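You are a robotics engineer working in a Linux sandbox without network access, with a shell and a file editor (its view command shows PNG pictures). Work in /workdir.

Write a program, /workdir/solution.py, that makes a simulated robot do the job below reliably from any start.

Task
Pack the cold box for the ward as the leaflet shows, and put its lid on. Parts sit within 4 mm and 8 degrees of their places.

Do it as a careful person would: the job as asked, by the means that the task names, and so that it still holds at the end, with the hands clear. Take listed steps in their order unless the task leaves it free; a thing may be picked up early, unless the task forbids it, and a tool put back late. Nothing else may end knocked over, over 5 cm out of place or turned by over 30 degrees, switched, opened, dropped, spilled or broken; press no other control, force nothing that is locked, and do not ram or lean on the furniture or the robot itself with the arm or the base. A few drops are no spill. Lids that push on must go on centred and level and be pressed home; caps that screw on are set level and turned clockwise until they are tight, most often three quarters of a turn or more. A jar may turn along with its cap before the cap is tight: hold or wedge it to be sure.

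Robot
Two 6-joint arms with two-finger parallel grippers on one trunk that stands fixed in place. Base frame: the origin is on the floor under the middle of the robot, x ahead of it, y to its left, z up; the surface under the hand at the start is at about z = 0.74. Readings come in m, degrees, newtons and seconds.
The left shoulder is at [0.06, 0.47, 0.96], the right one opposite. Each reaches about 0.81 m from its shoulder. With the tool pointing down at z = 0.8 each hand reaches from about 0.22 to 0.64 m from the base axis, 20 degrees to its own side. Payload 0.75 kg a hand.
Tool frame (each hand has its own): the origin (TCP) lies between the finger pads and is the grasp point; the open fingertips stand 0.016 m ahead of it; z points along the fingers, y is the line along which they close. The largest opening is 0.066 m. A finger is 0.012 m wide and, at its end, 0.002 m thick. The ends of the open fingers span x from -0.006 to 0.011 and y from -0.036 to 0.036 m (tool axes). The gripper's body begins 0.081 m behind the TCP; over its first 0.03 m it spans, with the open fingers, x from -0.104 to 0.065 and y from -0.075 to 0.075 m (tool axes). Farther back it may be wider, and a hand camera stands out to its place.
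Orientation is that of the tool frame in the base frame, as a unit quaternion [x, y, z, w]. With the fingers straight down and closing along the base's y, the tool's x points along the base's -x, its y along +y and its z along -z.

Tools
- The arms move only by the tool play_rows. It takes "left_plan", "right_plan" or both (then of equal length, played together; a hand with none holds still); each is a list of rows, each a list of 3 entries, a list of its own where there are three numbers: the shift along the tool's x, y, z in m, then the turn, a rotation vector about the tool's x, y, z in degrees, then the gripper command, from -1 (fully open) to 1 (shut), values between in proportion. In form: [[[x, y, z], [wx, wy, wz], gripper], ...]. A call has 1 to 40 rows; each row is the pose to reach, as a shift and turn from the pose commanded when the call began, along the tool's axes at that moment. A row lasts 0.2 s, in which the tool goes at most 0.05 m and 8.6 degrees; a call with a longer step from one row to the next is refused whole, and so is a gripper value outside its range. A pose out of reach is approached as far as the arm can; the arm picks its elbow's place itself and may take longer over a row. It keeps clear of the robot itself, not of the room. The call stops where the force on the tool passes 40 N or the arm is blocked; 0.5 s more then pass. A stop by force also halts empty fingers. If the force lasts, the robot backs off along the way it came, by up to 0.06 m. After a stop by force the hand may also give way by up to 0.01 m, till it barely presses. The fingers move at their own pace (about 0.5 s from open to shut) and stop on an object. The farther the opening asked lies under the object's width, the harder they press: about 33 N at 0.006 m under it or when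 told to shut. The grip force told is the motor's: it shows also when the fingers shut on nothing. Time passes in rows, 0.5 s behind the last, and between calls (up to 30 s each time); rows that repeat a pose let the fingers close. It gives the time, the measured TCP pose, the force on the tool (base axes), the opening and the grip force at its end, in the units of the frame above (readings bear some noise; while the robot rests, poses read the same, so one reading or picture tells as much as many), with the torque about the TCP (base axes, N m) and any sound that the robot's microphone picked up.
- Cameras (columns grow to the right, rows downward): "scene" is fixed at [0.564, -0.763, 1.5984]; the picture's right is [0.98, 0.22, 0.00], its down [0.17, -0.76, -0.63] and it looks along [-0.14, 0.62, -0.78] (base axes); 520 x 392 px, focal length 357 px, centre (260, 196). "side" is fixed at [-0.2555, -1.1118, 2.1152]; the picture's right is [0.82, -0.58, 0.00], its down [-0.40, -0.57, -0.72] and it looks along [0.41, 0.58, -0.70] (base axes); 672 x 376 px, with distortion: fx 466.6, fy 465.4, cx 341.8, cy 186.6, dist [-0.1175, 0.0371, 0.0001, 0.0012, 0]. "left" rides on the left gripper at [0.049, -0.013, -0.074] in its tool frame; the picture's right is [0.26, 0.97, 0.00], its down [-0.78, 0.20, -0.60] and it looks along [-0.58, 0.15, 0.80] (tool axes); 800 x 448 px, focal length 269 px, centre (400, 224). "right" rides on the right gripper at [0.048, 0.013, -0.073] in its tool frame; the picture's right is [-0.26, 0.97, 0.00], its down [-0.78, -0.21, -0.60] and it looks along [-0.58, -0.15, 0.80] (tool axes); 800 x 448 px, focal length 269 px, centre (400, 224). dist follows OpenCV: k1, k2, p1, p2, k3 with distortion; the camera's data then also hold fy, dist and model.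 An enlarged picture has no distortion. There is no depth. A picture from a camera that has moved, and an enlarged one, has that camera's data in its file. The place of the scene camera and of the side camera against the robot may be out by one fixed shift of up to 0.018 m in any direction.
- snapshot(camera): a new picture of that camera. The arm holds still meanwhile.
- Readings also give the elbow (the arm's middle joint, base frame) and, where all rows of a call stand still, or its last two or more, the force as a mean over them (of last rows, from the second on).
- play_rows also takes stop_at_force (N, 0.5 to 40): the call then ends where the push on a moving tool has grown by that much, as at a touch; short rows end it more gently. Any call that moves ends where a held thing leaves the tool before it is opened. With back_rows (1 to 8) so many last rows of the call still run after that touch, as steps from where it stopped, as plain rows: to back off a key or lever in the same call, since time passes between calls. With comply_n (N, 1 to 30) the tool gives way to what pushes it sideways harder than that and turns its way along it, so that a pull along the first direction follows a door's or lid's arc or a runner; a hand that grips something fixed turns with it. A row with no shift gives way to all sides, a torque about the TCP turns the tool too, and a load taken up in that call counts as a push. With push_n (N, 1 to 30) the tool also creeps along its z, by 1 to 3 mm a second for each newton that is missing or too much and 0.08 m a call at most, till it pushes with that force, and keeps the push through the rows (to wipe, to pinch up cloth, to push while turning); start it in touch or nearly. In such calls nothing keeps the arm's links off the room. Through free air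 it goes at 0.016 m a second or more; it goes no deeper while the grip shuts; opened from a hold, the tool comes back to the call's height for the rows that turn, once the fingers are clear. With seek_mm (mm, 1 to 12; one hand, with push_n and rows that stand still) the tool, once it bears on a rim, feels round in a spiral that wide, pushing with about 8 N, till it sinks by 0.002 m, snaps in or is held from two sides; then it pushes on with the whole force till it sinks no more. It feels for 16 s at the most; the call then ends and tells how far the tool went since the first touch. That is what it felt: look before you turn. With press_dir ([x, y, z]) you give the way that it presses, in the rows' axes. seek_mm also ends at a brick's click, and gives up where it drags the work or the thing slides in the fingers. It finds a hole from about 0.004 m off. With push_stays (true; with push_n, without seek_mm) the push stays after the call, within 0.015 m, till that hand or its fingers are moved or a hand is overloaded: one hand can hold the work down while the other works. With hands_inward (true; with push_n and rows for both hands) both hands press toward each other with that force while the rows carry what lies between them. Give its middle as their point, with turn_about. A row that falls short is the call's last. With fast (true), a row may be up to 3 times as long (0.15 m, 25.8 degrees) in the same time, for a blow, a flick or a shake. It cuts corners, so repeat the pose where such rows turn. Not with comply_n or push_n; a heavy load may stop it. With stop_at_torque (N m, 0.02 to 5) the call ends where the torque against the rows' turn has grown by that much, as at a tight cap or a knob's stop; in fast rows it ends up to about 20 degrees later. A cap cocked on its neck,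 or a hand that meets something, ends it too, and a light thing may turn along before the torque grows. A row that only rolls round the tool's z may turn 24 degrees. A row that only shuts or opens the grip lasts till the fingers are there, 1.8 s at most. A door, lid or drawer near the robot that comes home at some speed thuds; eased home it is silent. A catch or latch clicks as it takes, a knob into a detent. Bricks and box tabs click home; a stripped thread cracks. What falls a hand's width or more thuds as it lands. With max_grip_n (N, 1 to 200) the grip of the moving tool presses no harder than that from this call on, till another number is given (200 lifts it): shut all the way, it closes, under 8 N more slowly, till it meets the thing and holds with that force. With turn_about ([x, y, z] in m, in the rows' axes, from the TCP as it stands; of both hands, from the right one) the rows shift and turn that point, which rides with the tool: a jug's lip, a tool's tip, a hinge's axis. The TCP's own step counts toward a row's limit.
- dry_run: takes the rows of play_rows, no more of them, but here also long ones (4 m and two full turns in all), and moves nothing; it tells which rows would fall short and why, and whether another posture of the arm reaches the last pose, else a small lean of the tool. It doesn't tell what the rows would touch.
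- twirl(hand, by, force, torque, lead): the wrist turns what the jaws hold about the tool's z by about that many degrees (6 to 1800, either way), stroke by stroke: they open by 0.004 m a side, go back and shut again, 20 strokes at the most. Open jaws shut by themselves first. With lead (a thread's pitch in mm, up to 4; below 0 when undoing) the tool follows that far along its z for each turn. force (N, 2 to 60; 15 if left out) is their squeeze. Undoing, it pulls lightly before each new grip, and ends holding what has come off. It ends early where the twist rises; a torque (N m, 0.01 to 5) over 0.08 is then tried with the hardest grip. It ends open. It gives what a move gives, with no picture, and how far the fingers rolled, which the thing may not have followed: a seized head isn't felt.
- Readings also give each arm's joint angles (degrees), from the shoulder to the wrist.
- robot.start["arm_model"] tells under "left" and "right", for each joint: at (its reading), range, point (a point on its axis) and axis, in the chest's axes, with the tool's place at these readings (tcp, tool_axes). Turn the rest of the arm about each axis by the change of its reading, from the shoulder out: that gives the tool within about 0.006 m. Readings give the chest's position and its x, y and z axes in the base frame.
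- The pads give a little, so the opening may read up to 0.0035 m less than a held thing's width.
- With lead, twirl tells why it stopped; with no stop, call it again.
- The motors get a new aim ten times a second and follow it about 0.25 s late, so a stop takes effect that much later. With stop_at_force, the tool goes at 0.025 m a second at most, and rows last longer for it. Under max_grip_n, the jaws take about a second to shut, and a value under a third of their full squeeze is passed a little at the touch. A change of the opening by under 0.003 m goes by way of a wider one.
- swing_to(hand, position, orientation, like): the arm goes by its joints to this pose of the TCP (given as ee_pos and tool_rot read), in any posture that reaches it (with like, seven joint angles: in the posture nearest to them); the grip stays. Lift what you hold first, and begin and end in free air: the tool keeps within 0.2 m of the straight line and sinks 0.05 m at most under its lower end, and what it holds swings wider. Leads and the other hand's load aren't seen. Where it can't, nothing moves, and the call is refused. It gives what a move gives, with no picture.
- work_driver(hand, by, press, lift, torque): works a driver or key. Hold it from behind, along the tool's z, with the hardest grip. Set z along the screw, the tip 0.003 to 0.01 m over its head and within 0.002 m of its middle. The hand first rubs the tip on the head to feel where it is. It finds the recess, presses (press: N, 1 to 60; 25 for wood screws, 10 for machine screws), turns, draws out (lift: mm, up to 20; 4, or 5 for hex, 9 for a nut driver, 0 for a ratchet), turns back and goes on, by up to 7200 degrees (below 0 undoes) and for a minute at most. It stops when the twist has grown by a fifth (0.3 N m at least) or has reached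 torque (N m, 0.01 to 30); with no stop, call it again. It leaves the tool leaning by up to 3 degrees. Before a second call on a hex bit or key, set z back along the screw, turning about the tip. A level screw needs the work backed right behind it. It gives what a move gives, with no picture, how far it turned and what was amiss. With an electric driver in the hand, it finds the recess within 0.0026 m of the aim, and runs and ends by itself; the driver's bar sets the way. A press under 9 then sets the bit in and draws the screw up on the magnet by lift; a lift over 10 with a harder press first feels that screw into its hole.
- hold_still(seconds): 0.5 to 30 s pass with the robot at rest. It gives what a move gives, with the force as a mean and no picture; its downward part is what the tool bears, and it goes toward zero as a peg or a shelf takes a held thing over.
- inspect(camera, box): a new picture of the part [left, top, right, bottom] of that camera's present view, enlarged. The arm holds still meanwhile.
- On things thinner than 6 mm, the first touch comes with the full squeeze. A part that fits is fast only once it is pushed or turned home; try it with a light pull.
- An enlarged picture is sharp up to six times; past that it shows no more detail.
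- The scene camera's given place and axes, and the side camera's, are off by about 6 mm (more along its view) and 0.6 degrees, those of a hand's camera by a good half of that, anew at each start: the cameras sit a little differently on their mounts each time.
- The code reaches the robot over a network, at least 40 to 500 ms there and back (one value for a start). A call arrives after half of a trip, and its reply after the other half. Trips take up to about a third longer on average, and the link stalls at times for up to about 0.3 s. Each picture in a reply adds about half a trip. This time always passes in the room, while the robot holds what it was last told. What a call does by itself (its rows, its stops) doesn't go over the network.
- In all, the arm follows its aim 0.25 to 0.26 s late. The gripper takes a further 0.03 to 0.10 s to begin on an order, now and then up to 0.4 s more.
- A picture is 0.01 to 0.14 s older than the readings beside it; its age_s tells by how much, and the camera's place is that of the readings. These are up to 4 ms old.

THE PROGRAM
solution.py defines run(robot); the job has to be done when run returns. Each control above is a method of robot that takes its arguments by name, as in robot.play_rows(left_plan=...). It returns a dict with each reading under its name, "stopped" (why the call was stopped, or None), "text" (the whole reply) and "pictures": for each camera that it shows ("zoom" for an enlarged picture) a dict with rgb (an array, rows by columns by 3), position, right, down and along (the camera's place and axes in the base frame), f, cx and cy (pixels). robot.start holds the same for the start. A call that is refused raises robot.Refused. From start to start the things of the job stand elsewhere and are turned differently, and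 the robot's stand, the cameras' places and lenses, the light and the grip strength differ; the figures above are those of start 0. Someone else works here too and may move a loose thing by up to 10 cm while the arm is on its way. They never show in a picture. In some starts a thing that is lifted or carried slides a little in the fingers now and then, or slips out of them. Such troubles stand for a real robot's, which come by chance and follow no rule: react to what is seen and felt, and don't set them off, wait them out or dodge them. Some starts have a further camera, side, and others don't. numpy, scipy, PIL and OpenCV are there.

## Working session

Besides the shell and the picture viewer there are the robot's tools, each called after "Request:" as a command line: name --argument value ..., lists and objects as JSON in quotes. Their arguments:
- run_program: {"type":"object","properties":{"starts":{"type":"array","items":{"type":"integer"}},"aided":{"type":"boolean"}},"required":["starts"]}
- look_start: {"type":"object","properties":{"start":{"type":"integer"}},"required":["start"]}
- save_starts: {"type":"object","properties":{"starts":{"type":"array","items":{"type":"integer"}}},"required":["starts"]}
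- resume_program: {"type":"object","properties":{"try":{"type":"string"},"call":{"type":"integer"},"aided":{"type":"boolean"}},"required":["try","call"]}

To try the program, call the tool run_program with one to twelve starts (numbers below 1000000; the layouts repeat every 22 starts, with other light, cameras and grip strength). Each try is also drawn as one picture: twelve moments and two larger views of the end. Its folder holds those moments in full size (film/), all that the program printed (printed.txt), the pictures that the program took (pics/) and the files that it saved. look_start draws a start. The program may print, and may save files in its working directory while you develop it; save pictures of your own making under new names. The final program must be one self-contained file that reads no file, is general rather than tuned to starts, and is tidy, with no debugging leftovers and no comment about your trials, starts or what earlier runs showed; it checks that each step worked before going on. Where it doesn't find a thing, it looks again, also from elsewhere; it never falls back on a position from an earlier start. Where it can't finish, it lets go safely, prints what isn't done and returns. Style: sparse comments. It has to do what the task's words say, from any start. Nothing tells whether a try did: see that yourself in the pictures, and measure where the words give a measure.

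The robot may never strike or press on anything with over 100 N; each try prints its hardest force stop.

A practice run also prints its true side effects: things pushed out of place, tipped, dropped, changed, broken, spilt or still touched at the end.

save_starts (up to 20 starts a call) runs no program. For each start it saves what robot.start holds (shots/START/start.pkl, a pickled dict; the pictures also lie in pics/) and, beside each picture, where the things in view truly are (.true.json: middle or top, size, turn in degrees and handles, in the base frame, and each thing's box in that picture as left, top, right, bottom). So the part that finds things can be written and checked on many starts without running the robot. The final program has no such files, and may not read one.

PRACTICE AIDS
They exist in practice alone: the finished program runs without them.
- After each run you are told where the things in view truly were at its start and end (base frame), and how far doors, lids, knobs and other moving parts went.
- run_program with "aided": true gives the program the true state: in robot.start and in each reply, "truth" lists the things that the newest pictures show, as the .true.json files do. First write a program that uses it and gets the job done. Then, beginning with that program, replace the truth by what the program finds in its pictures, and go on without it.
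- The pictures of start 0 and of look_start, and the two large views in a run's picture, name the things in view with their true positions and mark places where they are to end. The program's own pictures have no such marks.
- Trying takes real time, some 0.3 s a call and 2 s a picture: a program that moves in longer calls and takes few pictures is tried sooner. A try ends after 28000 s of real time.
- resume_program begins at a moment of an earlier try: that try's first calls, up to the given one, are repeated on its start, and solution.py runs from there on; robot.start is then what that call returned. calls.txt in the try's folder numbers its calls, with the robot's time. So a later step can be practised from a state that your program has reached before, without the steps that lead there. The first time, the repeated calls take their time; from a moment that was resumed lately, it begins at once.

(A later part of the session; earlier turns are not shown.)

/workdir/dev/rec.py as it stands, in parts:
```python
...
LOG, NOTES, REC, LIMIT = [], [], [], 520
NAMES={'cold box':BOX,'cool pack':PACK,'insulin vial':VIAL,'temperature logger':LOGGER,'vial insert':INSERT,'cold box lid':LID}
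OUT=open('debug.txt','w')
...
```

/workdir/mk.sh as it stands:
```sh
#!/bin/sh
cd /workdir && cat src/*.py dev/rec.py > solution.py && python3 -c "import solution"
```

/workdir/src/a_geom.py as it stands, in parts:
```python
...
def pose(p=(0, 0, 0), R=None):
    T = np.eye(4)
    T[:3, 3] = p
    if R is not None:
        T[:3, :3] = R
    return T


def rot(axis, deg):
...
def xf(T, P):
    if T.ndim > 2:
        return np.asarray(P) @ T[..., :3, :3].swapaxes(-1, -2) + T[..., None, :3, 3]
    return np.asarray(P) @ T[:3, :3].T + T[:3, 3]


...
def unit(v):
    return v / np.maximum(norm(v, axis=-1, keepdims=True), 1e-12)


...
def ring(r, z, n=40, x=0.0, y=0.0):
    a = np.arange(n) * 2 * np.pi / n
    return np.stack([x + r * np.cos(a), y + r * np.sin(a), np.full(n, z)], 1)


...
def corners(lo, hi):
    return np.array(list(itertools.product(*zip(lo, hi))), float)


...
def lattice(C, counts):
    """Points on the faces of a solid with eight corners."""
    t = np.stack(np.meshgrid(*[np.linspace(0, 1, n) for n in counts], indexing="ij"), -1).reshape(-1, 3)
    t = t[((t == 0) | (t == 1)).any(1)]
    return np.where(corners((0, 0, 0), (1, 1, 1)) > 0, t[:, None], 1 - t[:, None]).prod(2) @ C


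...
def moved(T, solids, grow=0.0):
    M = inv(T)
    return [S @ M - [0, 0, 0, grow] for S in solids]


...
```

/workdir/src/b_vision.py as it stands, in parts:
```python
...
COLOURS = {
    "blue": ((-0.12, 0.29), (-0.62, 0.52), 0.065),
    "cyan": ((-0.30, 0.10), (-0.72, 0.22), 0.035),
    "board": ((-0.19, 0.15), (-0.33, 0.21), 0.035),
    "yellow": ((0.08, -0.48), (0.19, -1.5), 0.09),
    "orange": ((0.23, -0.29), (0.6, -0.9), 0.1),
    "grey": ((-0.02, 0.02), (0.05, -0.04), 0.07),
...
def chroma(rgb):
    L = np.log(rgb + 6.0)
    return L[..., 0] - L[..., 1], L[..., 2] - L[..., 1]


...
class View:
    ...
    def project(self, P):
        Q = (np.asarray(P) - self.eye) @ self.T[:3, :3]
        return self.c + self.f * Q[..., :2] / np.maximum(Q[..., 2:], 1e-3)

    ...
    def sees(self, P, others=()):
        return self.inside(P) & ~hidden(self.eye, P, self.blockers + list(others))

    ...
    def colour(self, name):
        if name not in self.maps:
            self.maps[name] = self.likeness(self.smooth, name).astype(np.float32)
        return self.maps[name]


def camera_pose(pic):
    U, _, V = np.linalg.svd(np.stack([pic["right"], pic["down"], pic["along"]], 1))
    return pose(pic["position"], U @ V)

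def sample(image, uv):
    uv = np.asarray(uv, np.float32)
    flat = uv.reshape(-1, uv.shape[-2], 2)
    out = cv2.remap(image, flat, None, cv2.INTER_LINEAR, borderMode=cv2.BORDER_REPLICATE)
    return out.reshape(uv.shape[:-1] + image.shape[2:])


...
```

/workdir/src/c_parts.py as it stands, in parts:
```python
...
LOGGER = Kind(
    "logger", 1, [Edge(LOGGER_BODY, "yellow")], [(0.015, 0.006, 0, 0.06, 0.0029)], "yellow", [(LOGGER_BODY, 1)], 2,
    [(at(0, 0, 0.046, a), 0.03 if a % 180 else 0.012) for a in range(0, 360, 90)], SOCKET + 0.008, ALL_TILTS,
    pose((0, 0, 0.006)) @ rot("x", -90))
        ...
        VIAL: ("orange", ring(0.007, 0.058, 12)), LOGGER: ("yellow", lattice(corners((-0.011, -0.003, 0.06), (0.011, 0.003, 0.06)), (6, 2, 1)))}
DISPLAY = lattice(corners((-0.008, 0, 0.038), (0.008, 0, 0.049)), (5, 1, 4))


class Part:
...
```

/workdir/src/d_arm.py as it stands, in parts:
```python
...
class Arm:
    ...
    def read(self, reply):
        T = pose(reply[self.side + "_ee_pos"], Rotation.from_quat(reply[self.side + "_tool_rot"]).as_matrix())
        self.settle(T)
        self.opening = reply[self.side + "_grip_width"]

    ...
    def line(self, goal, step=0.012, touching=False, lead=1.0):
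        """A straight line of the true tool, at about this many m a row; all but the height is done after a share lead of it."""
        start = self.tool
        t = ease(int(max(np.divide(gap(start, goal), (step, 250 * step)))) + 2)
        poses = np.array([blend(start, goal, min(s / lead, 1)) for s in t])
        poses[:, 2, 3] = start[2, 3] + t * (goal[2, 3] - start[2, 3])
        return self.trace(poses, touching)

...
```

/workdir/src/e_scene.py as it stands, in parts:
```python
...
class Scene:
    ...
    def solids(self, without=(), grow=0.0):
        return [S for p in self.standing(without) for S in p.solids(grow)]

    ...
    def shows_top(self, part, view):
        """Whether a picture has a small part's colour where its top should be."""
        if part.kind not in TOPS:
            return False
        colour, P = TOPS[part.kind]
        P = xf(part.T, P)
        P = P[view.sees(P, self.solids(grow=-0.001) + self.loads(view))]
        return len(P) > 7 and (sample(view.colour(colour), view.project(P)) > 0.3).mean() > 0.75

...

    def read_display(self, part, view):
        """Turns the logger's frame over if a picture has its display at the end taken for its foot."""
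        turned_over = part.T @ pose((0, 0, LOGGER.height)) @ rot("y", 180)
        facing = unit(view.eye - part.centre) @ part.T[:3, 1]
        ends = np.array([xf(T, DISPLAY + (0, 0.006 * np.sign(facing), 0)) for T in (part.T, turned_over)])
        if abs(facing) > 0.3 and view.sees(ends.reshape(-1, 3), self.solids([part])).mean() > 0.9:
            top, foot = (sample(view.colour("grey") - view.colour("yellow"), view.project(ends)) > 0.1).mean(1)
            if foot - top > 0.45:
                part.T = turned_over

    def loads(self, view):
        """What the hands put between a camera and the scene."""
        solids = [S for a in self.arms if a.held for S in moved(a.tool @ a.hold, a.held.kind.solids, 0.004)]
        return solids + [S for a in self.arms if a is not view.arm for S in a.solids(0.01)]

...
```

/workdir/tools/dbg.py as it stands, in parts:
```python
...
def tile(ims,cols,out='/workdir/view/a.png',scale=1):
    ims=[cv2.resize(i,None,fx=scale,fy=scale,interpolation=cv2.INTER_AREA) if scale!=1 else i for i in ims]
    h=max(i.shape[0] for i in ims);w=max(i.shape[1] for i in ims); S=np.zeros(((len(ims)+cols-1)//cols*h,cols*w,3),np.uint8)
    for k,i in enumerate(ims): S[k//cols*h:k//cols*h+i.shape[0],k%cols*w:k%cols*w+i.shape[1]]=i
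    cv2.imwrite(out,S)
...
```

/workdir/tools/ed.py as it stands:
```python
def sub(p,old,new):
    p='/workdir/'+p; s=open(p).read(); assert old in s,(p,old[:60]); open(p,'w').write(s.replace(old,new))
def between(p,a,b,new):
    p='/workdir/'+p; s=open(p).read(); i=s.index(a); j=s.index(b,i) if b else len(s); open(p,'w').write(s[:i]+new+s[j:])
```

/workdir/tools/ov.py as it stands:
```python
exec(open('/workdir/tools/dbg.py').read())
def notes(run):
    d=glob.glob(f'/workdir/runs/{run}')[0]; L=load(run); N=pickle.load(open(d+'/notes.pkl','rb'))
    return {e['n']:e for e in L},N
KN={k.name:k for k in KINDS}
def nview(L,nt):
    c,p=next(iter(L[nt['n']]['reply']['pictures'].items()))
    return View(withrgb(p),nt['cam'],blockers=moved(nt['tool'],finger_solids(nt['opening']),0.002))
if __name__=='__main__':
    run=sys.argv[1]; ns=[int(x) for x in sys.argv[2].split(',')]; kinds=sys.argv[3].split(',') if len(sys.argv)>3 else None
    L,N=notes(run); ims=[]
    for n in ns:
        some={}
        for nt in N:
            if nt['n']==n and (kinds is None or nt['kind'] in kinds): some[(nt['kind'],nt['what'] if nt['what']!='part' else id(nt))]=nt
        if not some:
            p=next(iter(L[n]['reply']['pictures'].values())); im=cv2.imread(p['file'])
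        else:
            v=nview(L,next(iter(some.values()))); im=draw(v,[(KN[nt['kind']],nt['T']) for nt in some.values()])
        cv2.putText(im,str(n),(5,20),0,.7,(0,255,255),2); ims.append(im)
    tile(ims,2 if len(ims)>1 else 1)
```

```bash
cd /workdir && python3 - <<'E'
exec(open('tools/ed.py').read())
sub('src/c_parts.py','''DISPLAY = lattice(corners((-0.008, 0, 0.038), (0.008, 0, 0.049)), (5, 1, 4))
''','''DISPLAY = np.array([[(x, 0, z) for x in np.linspace(-0.008, 0.008, 5) for z in heights] for heights in ((0.039, 0.048), (0.014, 0.056))])
''')
between('src/e_scene.py','''    def read_display(self, part, view):''','''    def loads(self, view):''','''    def read_display(self, part, view):
        """Turns the logger's frame over if a picture has its display, amid yellow, at the end taken for its foot."""
        T = part.T @ pose((0, 0, LOGGER.height)) @ rot("y", 180)
        facing = unit(view.eye - part.centre) @ T[:3, 1]
        display, case = view.project(xf(T, DISPLAY + (0, 0.006 * np.sign(facing), 0)))
        if abs(facing) > 0.3 and (sample(view.colour("grey"), display) > 0.2).mean() > 0.5:
            if (sample(view.colour("yellow"), case) > 0.3).mean() > 0.75:
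                part.T = T

''')
E
sed -n '/def read_display/,/def update/p' src/e_scene.py; ./mk.sh; cat > tools/t50.py <<'E'
exec(open('/workdir/tools/ov.py').read().split("if __name__")[0])
for run in sys.argv[1:]:
    L,N=notes(run); out=[]
    for nt in N:
        if nt['kind']=='logger' and nt['what']=='part' and nt['share']>.6 and nt['count']>17 and nt['T'][2,3]<.76:
            v=nview(L,nt); r=''
            for T in (nt['T'],nt['T']@ pose((0, 0, LOGGER.height)) @ rot("y", 180)):
                part=Part(LOGGER,T); Scene.read_display(None,part,v); r+='F' if part.T is not T else '-'
            out.append('%d%s'%(nt['n'],r))
    print(run,' '.join(out))
E
python3 tools/t50.py 015_start17 016_start6 016_start1 016_start2 016_start9 016_start10 016_start11 016_start12 016_start3 016_start4 016_start7 016_start8 016_start16
```

```text
    def read_display(self, part, view):
        """Turns the logger's frame over if a picture has its display, amid yellow, at the end taken for its foot."""
        T = part.T @ pose((0, 0, LOGGER.height)) @ rot("y", 180)
        facing = unit(view.eye - part.centre) @ T[:3, 1]
        display, case = view.project(xf(T, DISPLAY + (0, 0.006 * np.sign(facing), 0)))
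        if abs(facing) > 0.3 and (sample(view.colour("grey"), display) > 0.2).mean() > 0.5:
            if (sample(view.colour("yellow"), case) > 0.3).mean() > 0.75:
                part.T = T

    def loads(self, view):
        """What the hands put between a camera and the scene."""
        solids = [S for a in self.arms if a.held for S in moved(a.tool @ a.hold, a.held.kind.solids, 0.004)]
        return solids + [S for a in self.arms if a is not view.arm for S in a.solids(0.01)]

    def update(self, view, doubt=0.012):
015_start17 30-- 77-- 79-- 81-- 83-- 85-- 87-- 109-- 111-- 162-- 164-- 166-- 168-- 170-- 175-- 192-- 194-- 201-- 273-- 287-- 302--
016_start6 259-- 264-- 290--
016_start1 194--
016_start2 23-- 39-- 192-- 194-- 199-- 211-- 213-- 218-- 220--
016_start9 78-- 80-- 82-- 84-- 86-- 88-- 100-- 205--
016_start10 160-- 166-- 179-- 185-- 199--
016_start11 23-- 246--
016_start12 23-- 28-- 30-- 76-- 78-- 80-- 82-- 84-- 91-- 179-- 184-- 224-- 248--
016_start3 23-- 154-F 200-- 217-- 219-- 226-- 228--
016_start4 23-- 140-- 146-- 148-- 166-- 172-- 208--
016_start7 122-- 132-- 140--
016_start8 123-- 128-- 155-- 210--
016_start16 186-- 244-- 285--
```

```bash
cd /workdir && cat > tools/t51.py <<'E'
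exec(open('/workdir/tools/ov.py').read().split("if __name__")[0])
L,N=notes('015_start17'); ims=[]
for nt in N:
    if nt['kind']=='logger' and nt['what']=='part' and nt['n'] in (30,77,273,287):
        v=nview(L,nt); T=nt['T']; f=np.sign(unit(v.eye-T[:3,3])@T[:3,1])
        X,Z=np.meshgrid(np.arange(-.02,.02,.0002),np.arange(.065,-.005,-.0002))
        uv=v.project(xf(T,np.stack([X,0*X+.006*f,Z],-1)))
        im=sample(v.rgb,uv)[...,::-1].astype('u1').copy()
        for z in range(0,61,10): cv2.line(im,(0,int((65-z)*5)),(15,int((65-z)*5)),(0,0,255))
        ims+= [im,cv2.cvtColor((255*sample(v.colour('grey'),uv)).astype('u1'),8),cv2.cvtColor((255*sample(v.colour('yellow'),uv)).astype('u1'),8)]
tile(ims,6)
E
python3 tools/t51.py
```

```text
(no output)
```

View /workdir/view/a.png

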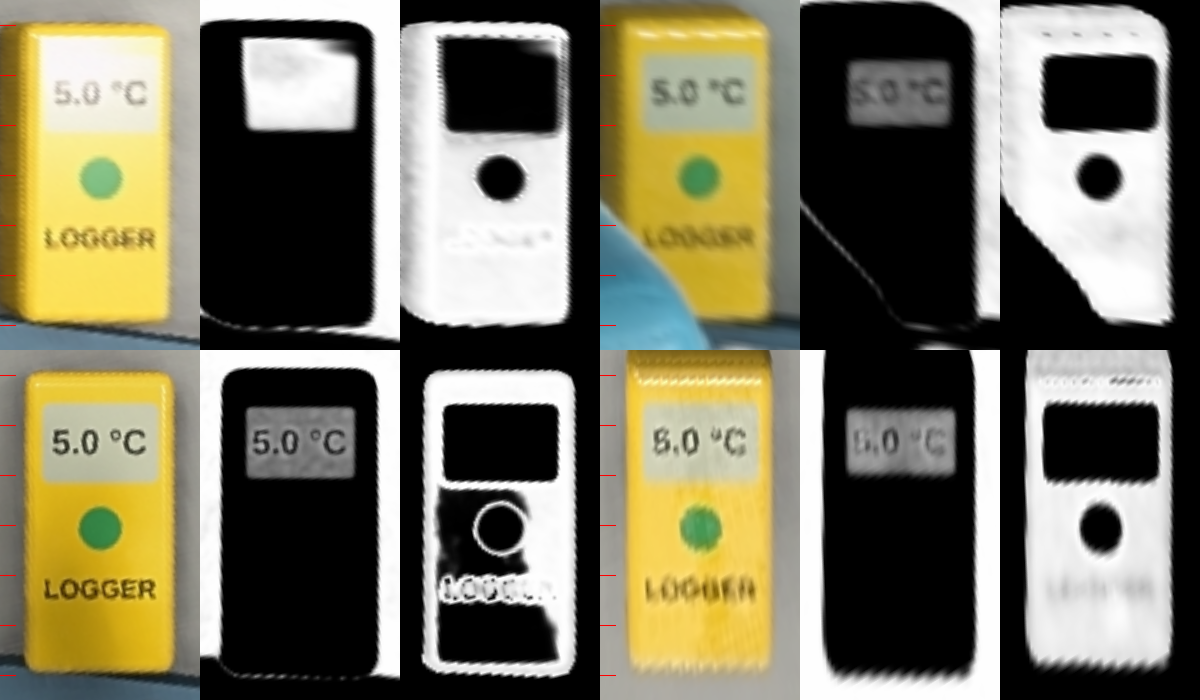

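```bash
cd /workdir && cat > tools/t52.py <<'E'
exec(open('/workdir/tools/ov.py').read().split("if __name__")[0])
import matplotlib; matplotlib.use('Agg'); import matplotlib.pyplot as plt
fig,ax=plt.subplots(1,3,figsize=(18,8))
for run in sorted(glob.glob('/workdir/runs/01[56]_*')):
    run=os.path.basename(run)
    try: L,N=notes(run)
    except Exception as e: print(run,e); continue
    for a,kind,P in ((ax[0],'logger',LOGGER.skin*[.8,1,.9]),(ax[1],'vial',ring(.006,.058,12)),(ax[2],'cold box lid',lattice(corners((-.028,-.004,.046),(.028,.004,.046)),(6,2,1)))):
        some=[nt for nt in N if nt['kind']==kind and nt['what'] in('part','load') and nt['share']>.8 and nt['count']>30]
        for nt in some[::max(1,len(some)//6)]:
            v=nview(L,nt); W=xf(nt['T'],P); W=W[v.sees(W,moved(nt['T'],KN[kind].solids,-.001))]
            if len(W):
                u,w=chroma(sample(v.smooth,v.project(W))); a.plot(u-v.white[0],w-v.white[1],'.',ms=3)
for a,n in zip(ax,('yellow','orange','blue')): a.plot(*np.transpose(COLOURS[n][:2]),'k-'); a.grid()
plt.savefig('/workdir/view/a.png',dpi=80)
E
python3 tools/t52.py
```

```text
Traceback (most recent call last):
  File "/workdir/tools/t52.py", line 2, in <module>
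    import matplotlib; matplotlib.use('Agg'); import matplotlib.pyplot as plt
    ^^^^^^^^^^^^^^^^^
ModuleNotFoundError: No module named 'matplotlib'
```

View /workdir/view/a.png

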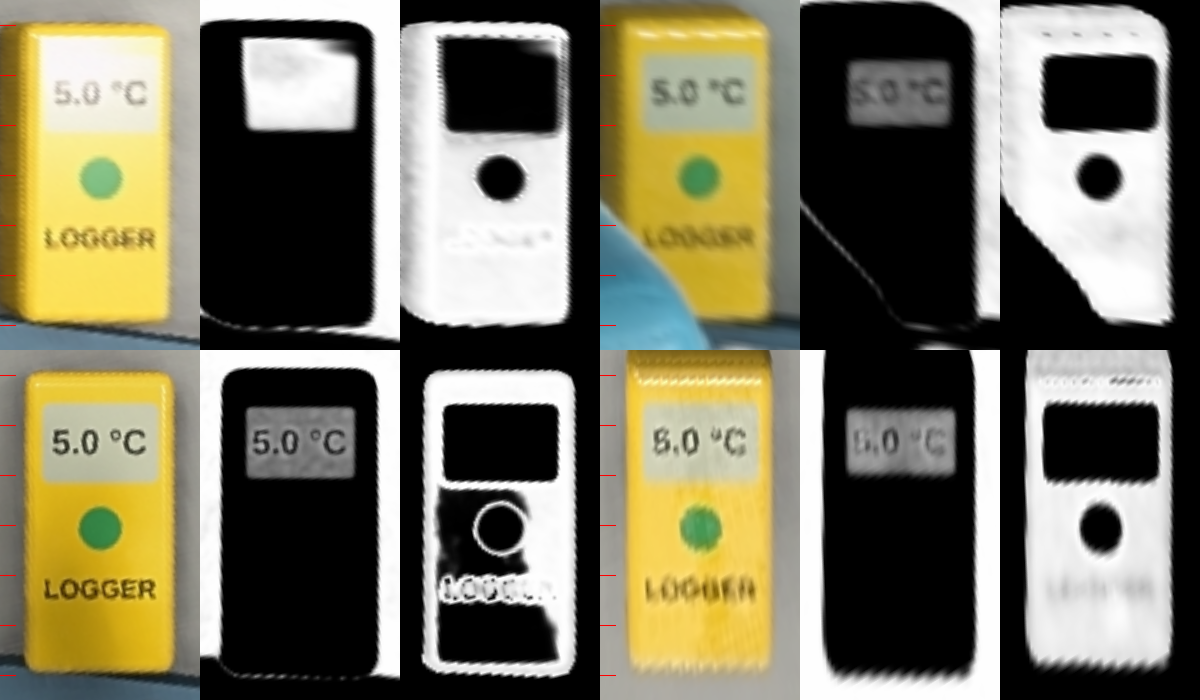

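```bash
cd /workdir && cat > tools/t52.py <<'E'
exec(open('/workdir/tools/ov.py').read().split("if __name__")[0])
ims=[np.full((900,560,3),255,'u1') for _ in range(3)]
px=lambda u,v:(int(280+u*220),int(230-v*220))
for im in ims:
    for g in np.arange(-3,1.3,.5): cv2.line(im,px(-2,g),px(2,g),(200,200,200) if g else (0,0,0)); cv2.line(im,px(g,-4),px(g,2),(200,200,200) if g else (0,0,0))
rng=np.random.default_rng(0)
for run in sorted(glob.glob('/workdir/runs/01[56]_*')):
    run=os.path.basename(run); col=rng.integers(0,220,3).tolist()
    try: L,N=notes(run)
    except Exception as e: print(run,e); continue
    for a,kind,P in ((ims[0],'logger',LOGGER.skin*[.8,1,.9]),(ims[1],'vial',ring(.006,.058,12)),(ims[2],'lid',lattice(corners((-.028,-.004,.046),(.028,.004,.046)),(6,2,1)))):
        some=[nt for nt in N if nt['kind']==kind and nt['what'] in('part','load') and nt['share']>.7 and nt['count']>30]
        for nt in some[::max(1,len(some)//8)]:
            v=nview(L,nt); W=xf(nt['T'],P); W=W[v.sees(W,moved(nt['T'],KN[kind].solids,-.001))]
            if len(W):
                u,w=chroma(sample(v.smooth,v.project(W)))
                for x,y in zip(u-v.white[0],w-v.white[1]): cv2.circle(a,px(x,y),1,col,-1)
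for a,n in zip(ims,('yellow','orange','blue')): cv2.line(a,px(*COLOURS[n][0]),px(*COLOURS[n][1]),(0,0,255),1)
tile(ims,3)
E
python3 tools/t52.py
```

```text
(no output)
```

View /workdir/view/a.png

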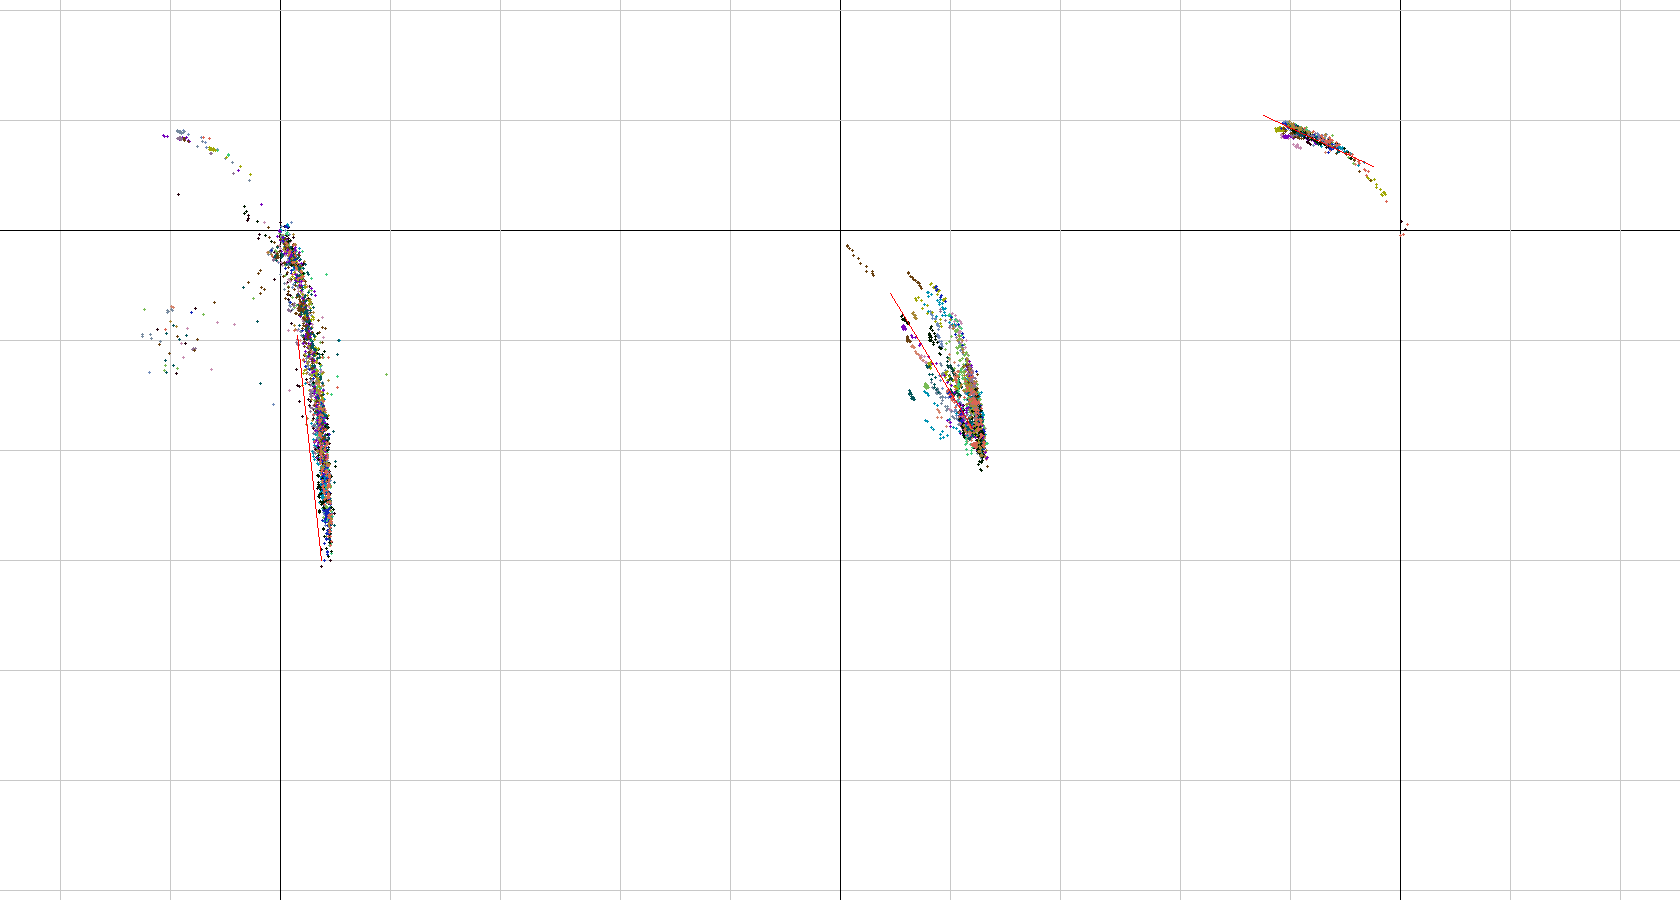

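```bash
cd /workdir && python3 - <<'E'
exec(open('tools/ed.py').read())
sub('src/b_vision.py','"yellow": ((0.08, -0.48), (0.19, -1.5), 0.09)','"yellow": ((0.1, -0.48), (0.26, -2.2), 0.09)')
sub('src/b_vision.py','"orange": ((0.23, -0.29), (0.6, -0.9), 0.1)','"orange": ((0.27, -0.28), (0.67, -1.05), 0.11)')
sub('src/c_parts.py','((0.039, 0.048), (0.014, 0.056))','((0.042, 0.051), (0.009, 0.036))')
E
./mk.sh; python3 tools/t50.py 015_start17 016_start6 016_start1 016_start2 016_start9 016_start10 016_start11 016_start12 016_start3 016_start4 016_start7 016_start8 016_start16; python3 tools/t51.py
```

```text
015_start17 30-F 77-F 79-F 81-F 83-F 85-F 87-- 109-- 111-- 162-F 164-F 166-F 168-F 170-- 175-F 192-- 194-- 201-F 273-F 287-F 302--
016_start6 259-- 264-- 290--
016_start1 194--
016_start2 23-- 39-- 192-- 194-- 199-- 211-- 213-- 218-- 220--
016_start9 78-- 80-- 82-- 84-- 86-- 88-- 100-F 205--
016_start10 160-F 166-- 179-- 185-- 199--
016_start11 23-- 246--
016_start12 23-- 28-- 30-- 76-- 78-- 80-- 82-- 84-- 91-- 179-- 184-- 224-F 248--
016_start3 23-- 154-F 200-- 217-- 219-- 226-- 228--
016_start4 23-- 140-F 146-F 148-- 166-- 172-- 208--
016_start7 122-- 132-- 140--
016_start8 123-F 128-F 155-- 210--
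016_start16 186-F 244-- 285--
```

View /workdir/view/a.png

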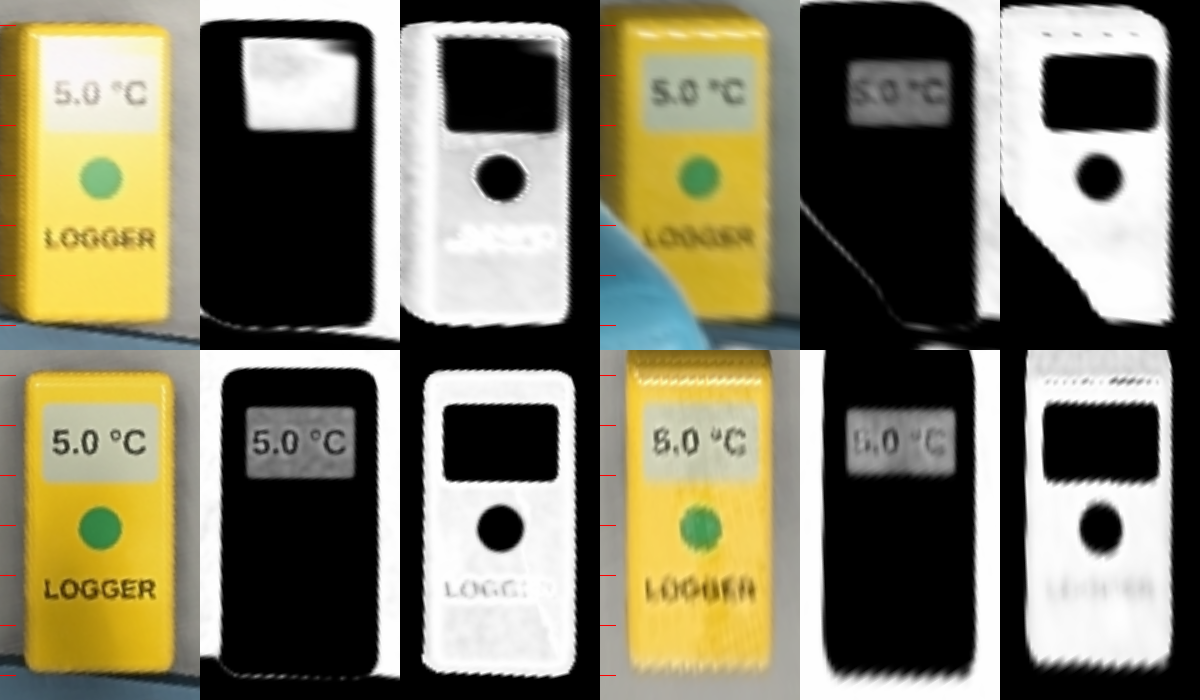

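```bash
cd /workdir && python3 - <<'E'
exec(open('tools/ed.py').read())
between('src/e_scene.py','''        display, case = view.project(''','''    def loads(self, view):''','''        display, case = xf(T, DISPLAY + (0, 0.006 * np.sign(facing), 0))
        if abs(facing) > 0.3 and view.sees(display, self.solids([part], 0.004)).all():
            if view.share("grey", display, 0.2) > 0.5 and view.share("yellow", case) > 0.75:
                part.T = T

''')
sub('src/b_vision.py','''        return self.maps[name]
''','''        return self.maps[name]

    def share(self, name, P, least=0.3):
        """The share of the points at which the picture has this colour."""
        return (sample(self.colour(name), self.project(P)) > least).mean()
''')
sub('src/e_scene.py','''(sample(view.colour(colour), view.project(P)) > 0.3).mean() > 0.75''','''view.share(colour, P) > 0.75''')
E
./mk.sh; sed -n '/def read_display/,/def loads/p' src/e_scene.py; timeout 500 python3 tools/sim.py 16 17 11
```

```text
    def read_display(self, part, view):
        """Turns the logger's frame over if a picture has its display, amid yellow, at the end taken for its foot."""
        T = part.T @ pose((0, 0, LOGGER.height)) @ rot("y", 180)
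        facing = unit(view.eye - part.centre) @ T[:3, 1]
        display, case = xf(T, DISPLAY + (0, 0.006 * np.sign(facing), 0))
        if abs(facing) > 0.3 and view.sees(display, self.solids([part], 0.004)).all():
            if view.share("grey", display, 0.2) > 0.5 and view.share("yellow", case) > 0.75:
                part.T = T

    def loads(self, view):
[('cool pack', 12, np.float64(0.47)), ('cool pack', 12, np.float64(0.47)), ('vial insert', 228, np.float64(0.0)), ('vial', 13, np.float64(0.73)), ('vial', 12, np.float64(0.73)), ('vial', 12, np.float64(0.73)), ('logger', 16, np.float64(0.0)), ('lid', 66, np.float64(0.0))] 1.7256221771240234
16 n=9 12s boxL p7 c0.6>(0.33,0.00) yaw 1>16 | packR p-7 c1.5 | packR p-82 c17.8>(0.37,-0.36 lying) | packR p52 c11.1>(0.34,-0.24) | packR p15 c2.0 | insertL p7 c1.4 | vialL p0 c0.7 | vialR p0 c1.0 | vialL p135 c32.7>(0.49,0.43 lying) | vialL p52 c9.3>(0.49,0.44) | vialL p0 c0.7 | loggerL p7 c0.6 | lidR p7 c0.2
17 n=9 5s boxL p7 c0.4>(0.33,0.00) yaw -168>-168 | packR p-7 c1.3 | packR p15 c1.8 | insertL p0 c0.0 | vialL p0 c0.8 | vialL p7 c1.4 | vialL p7 c1.9 | loggerL p-52 c12.0>(0.34,0.28) | loggerL p0 c0.1 | lidR p0 c0.1
11 n=9 9s boxR p0 c0.2>(0.33,0.00) yaw -3>12 | packR p-7 c1.5 | packR p15 c1.9 | insertL p45 c16.3>(0.40,0.40) | insertL p0 c0.1 | vialL p0 c0.7 | vialL p15 c1.8 | vialR p37 c10.1>(0.55,-0.08) | vialR p15 c2.0 | loggerL p7 c0.7 | lidR p7 c0.2
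```

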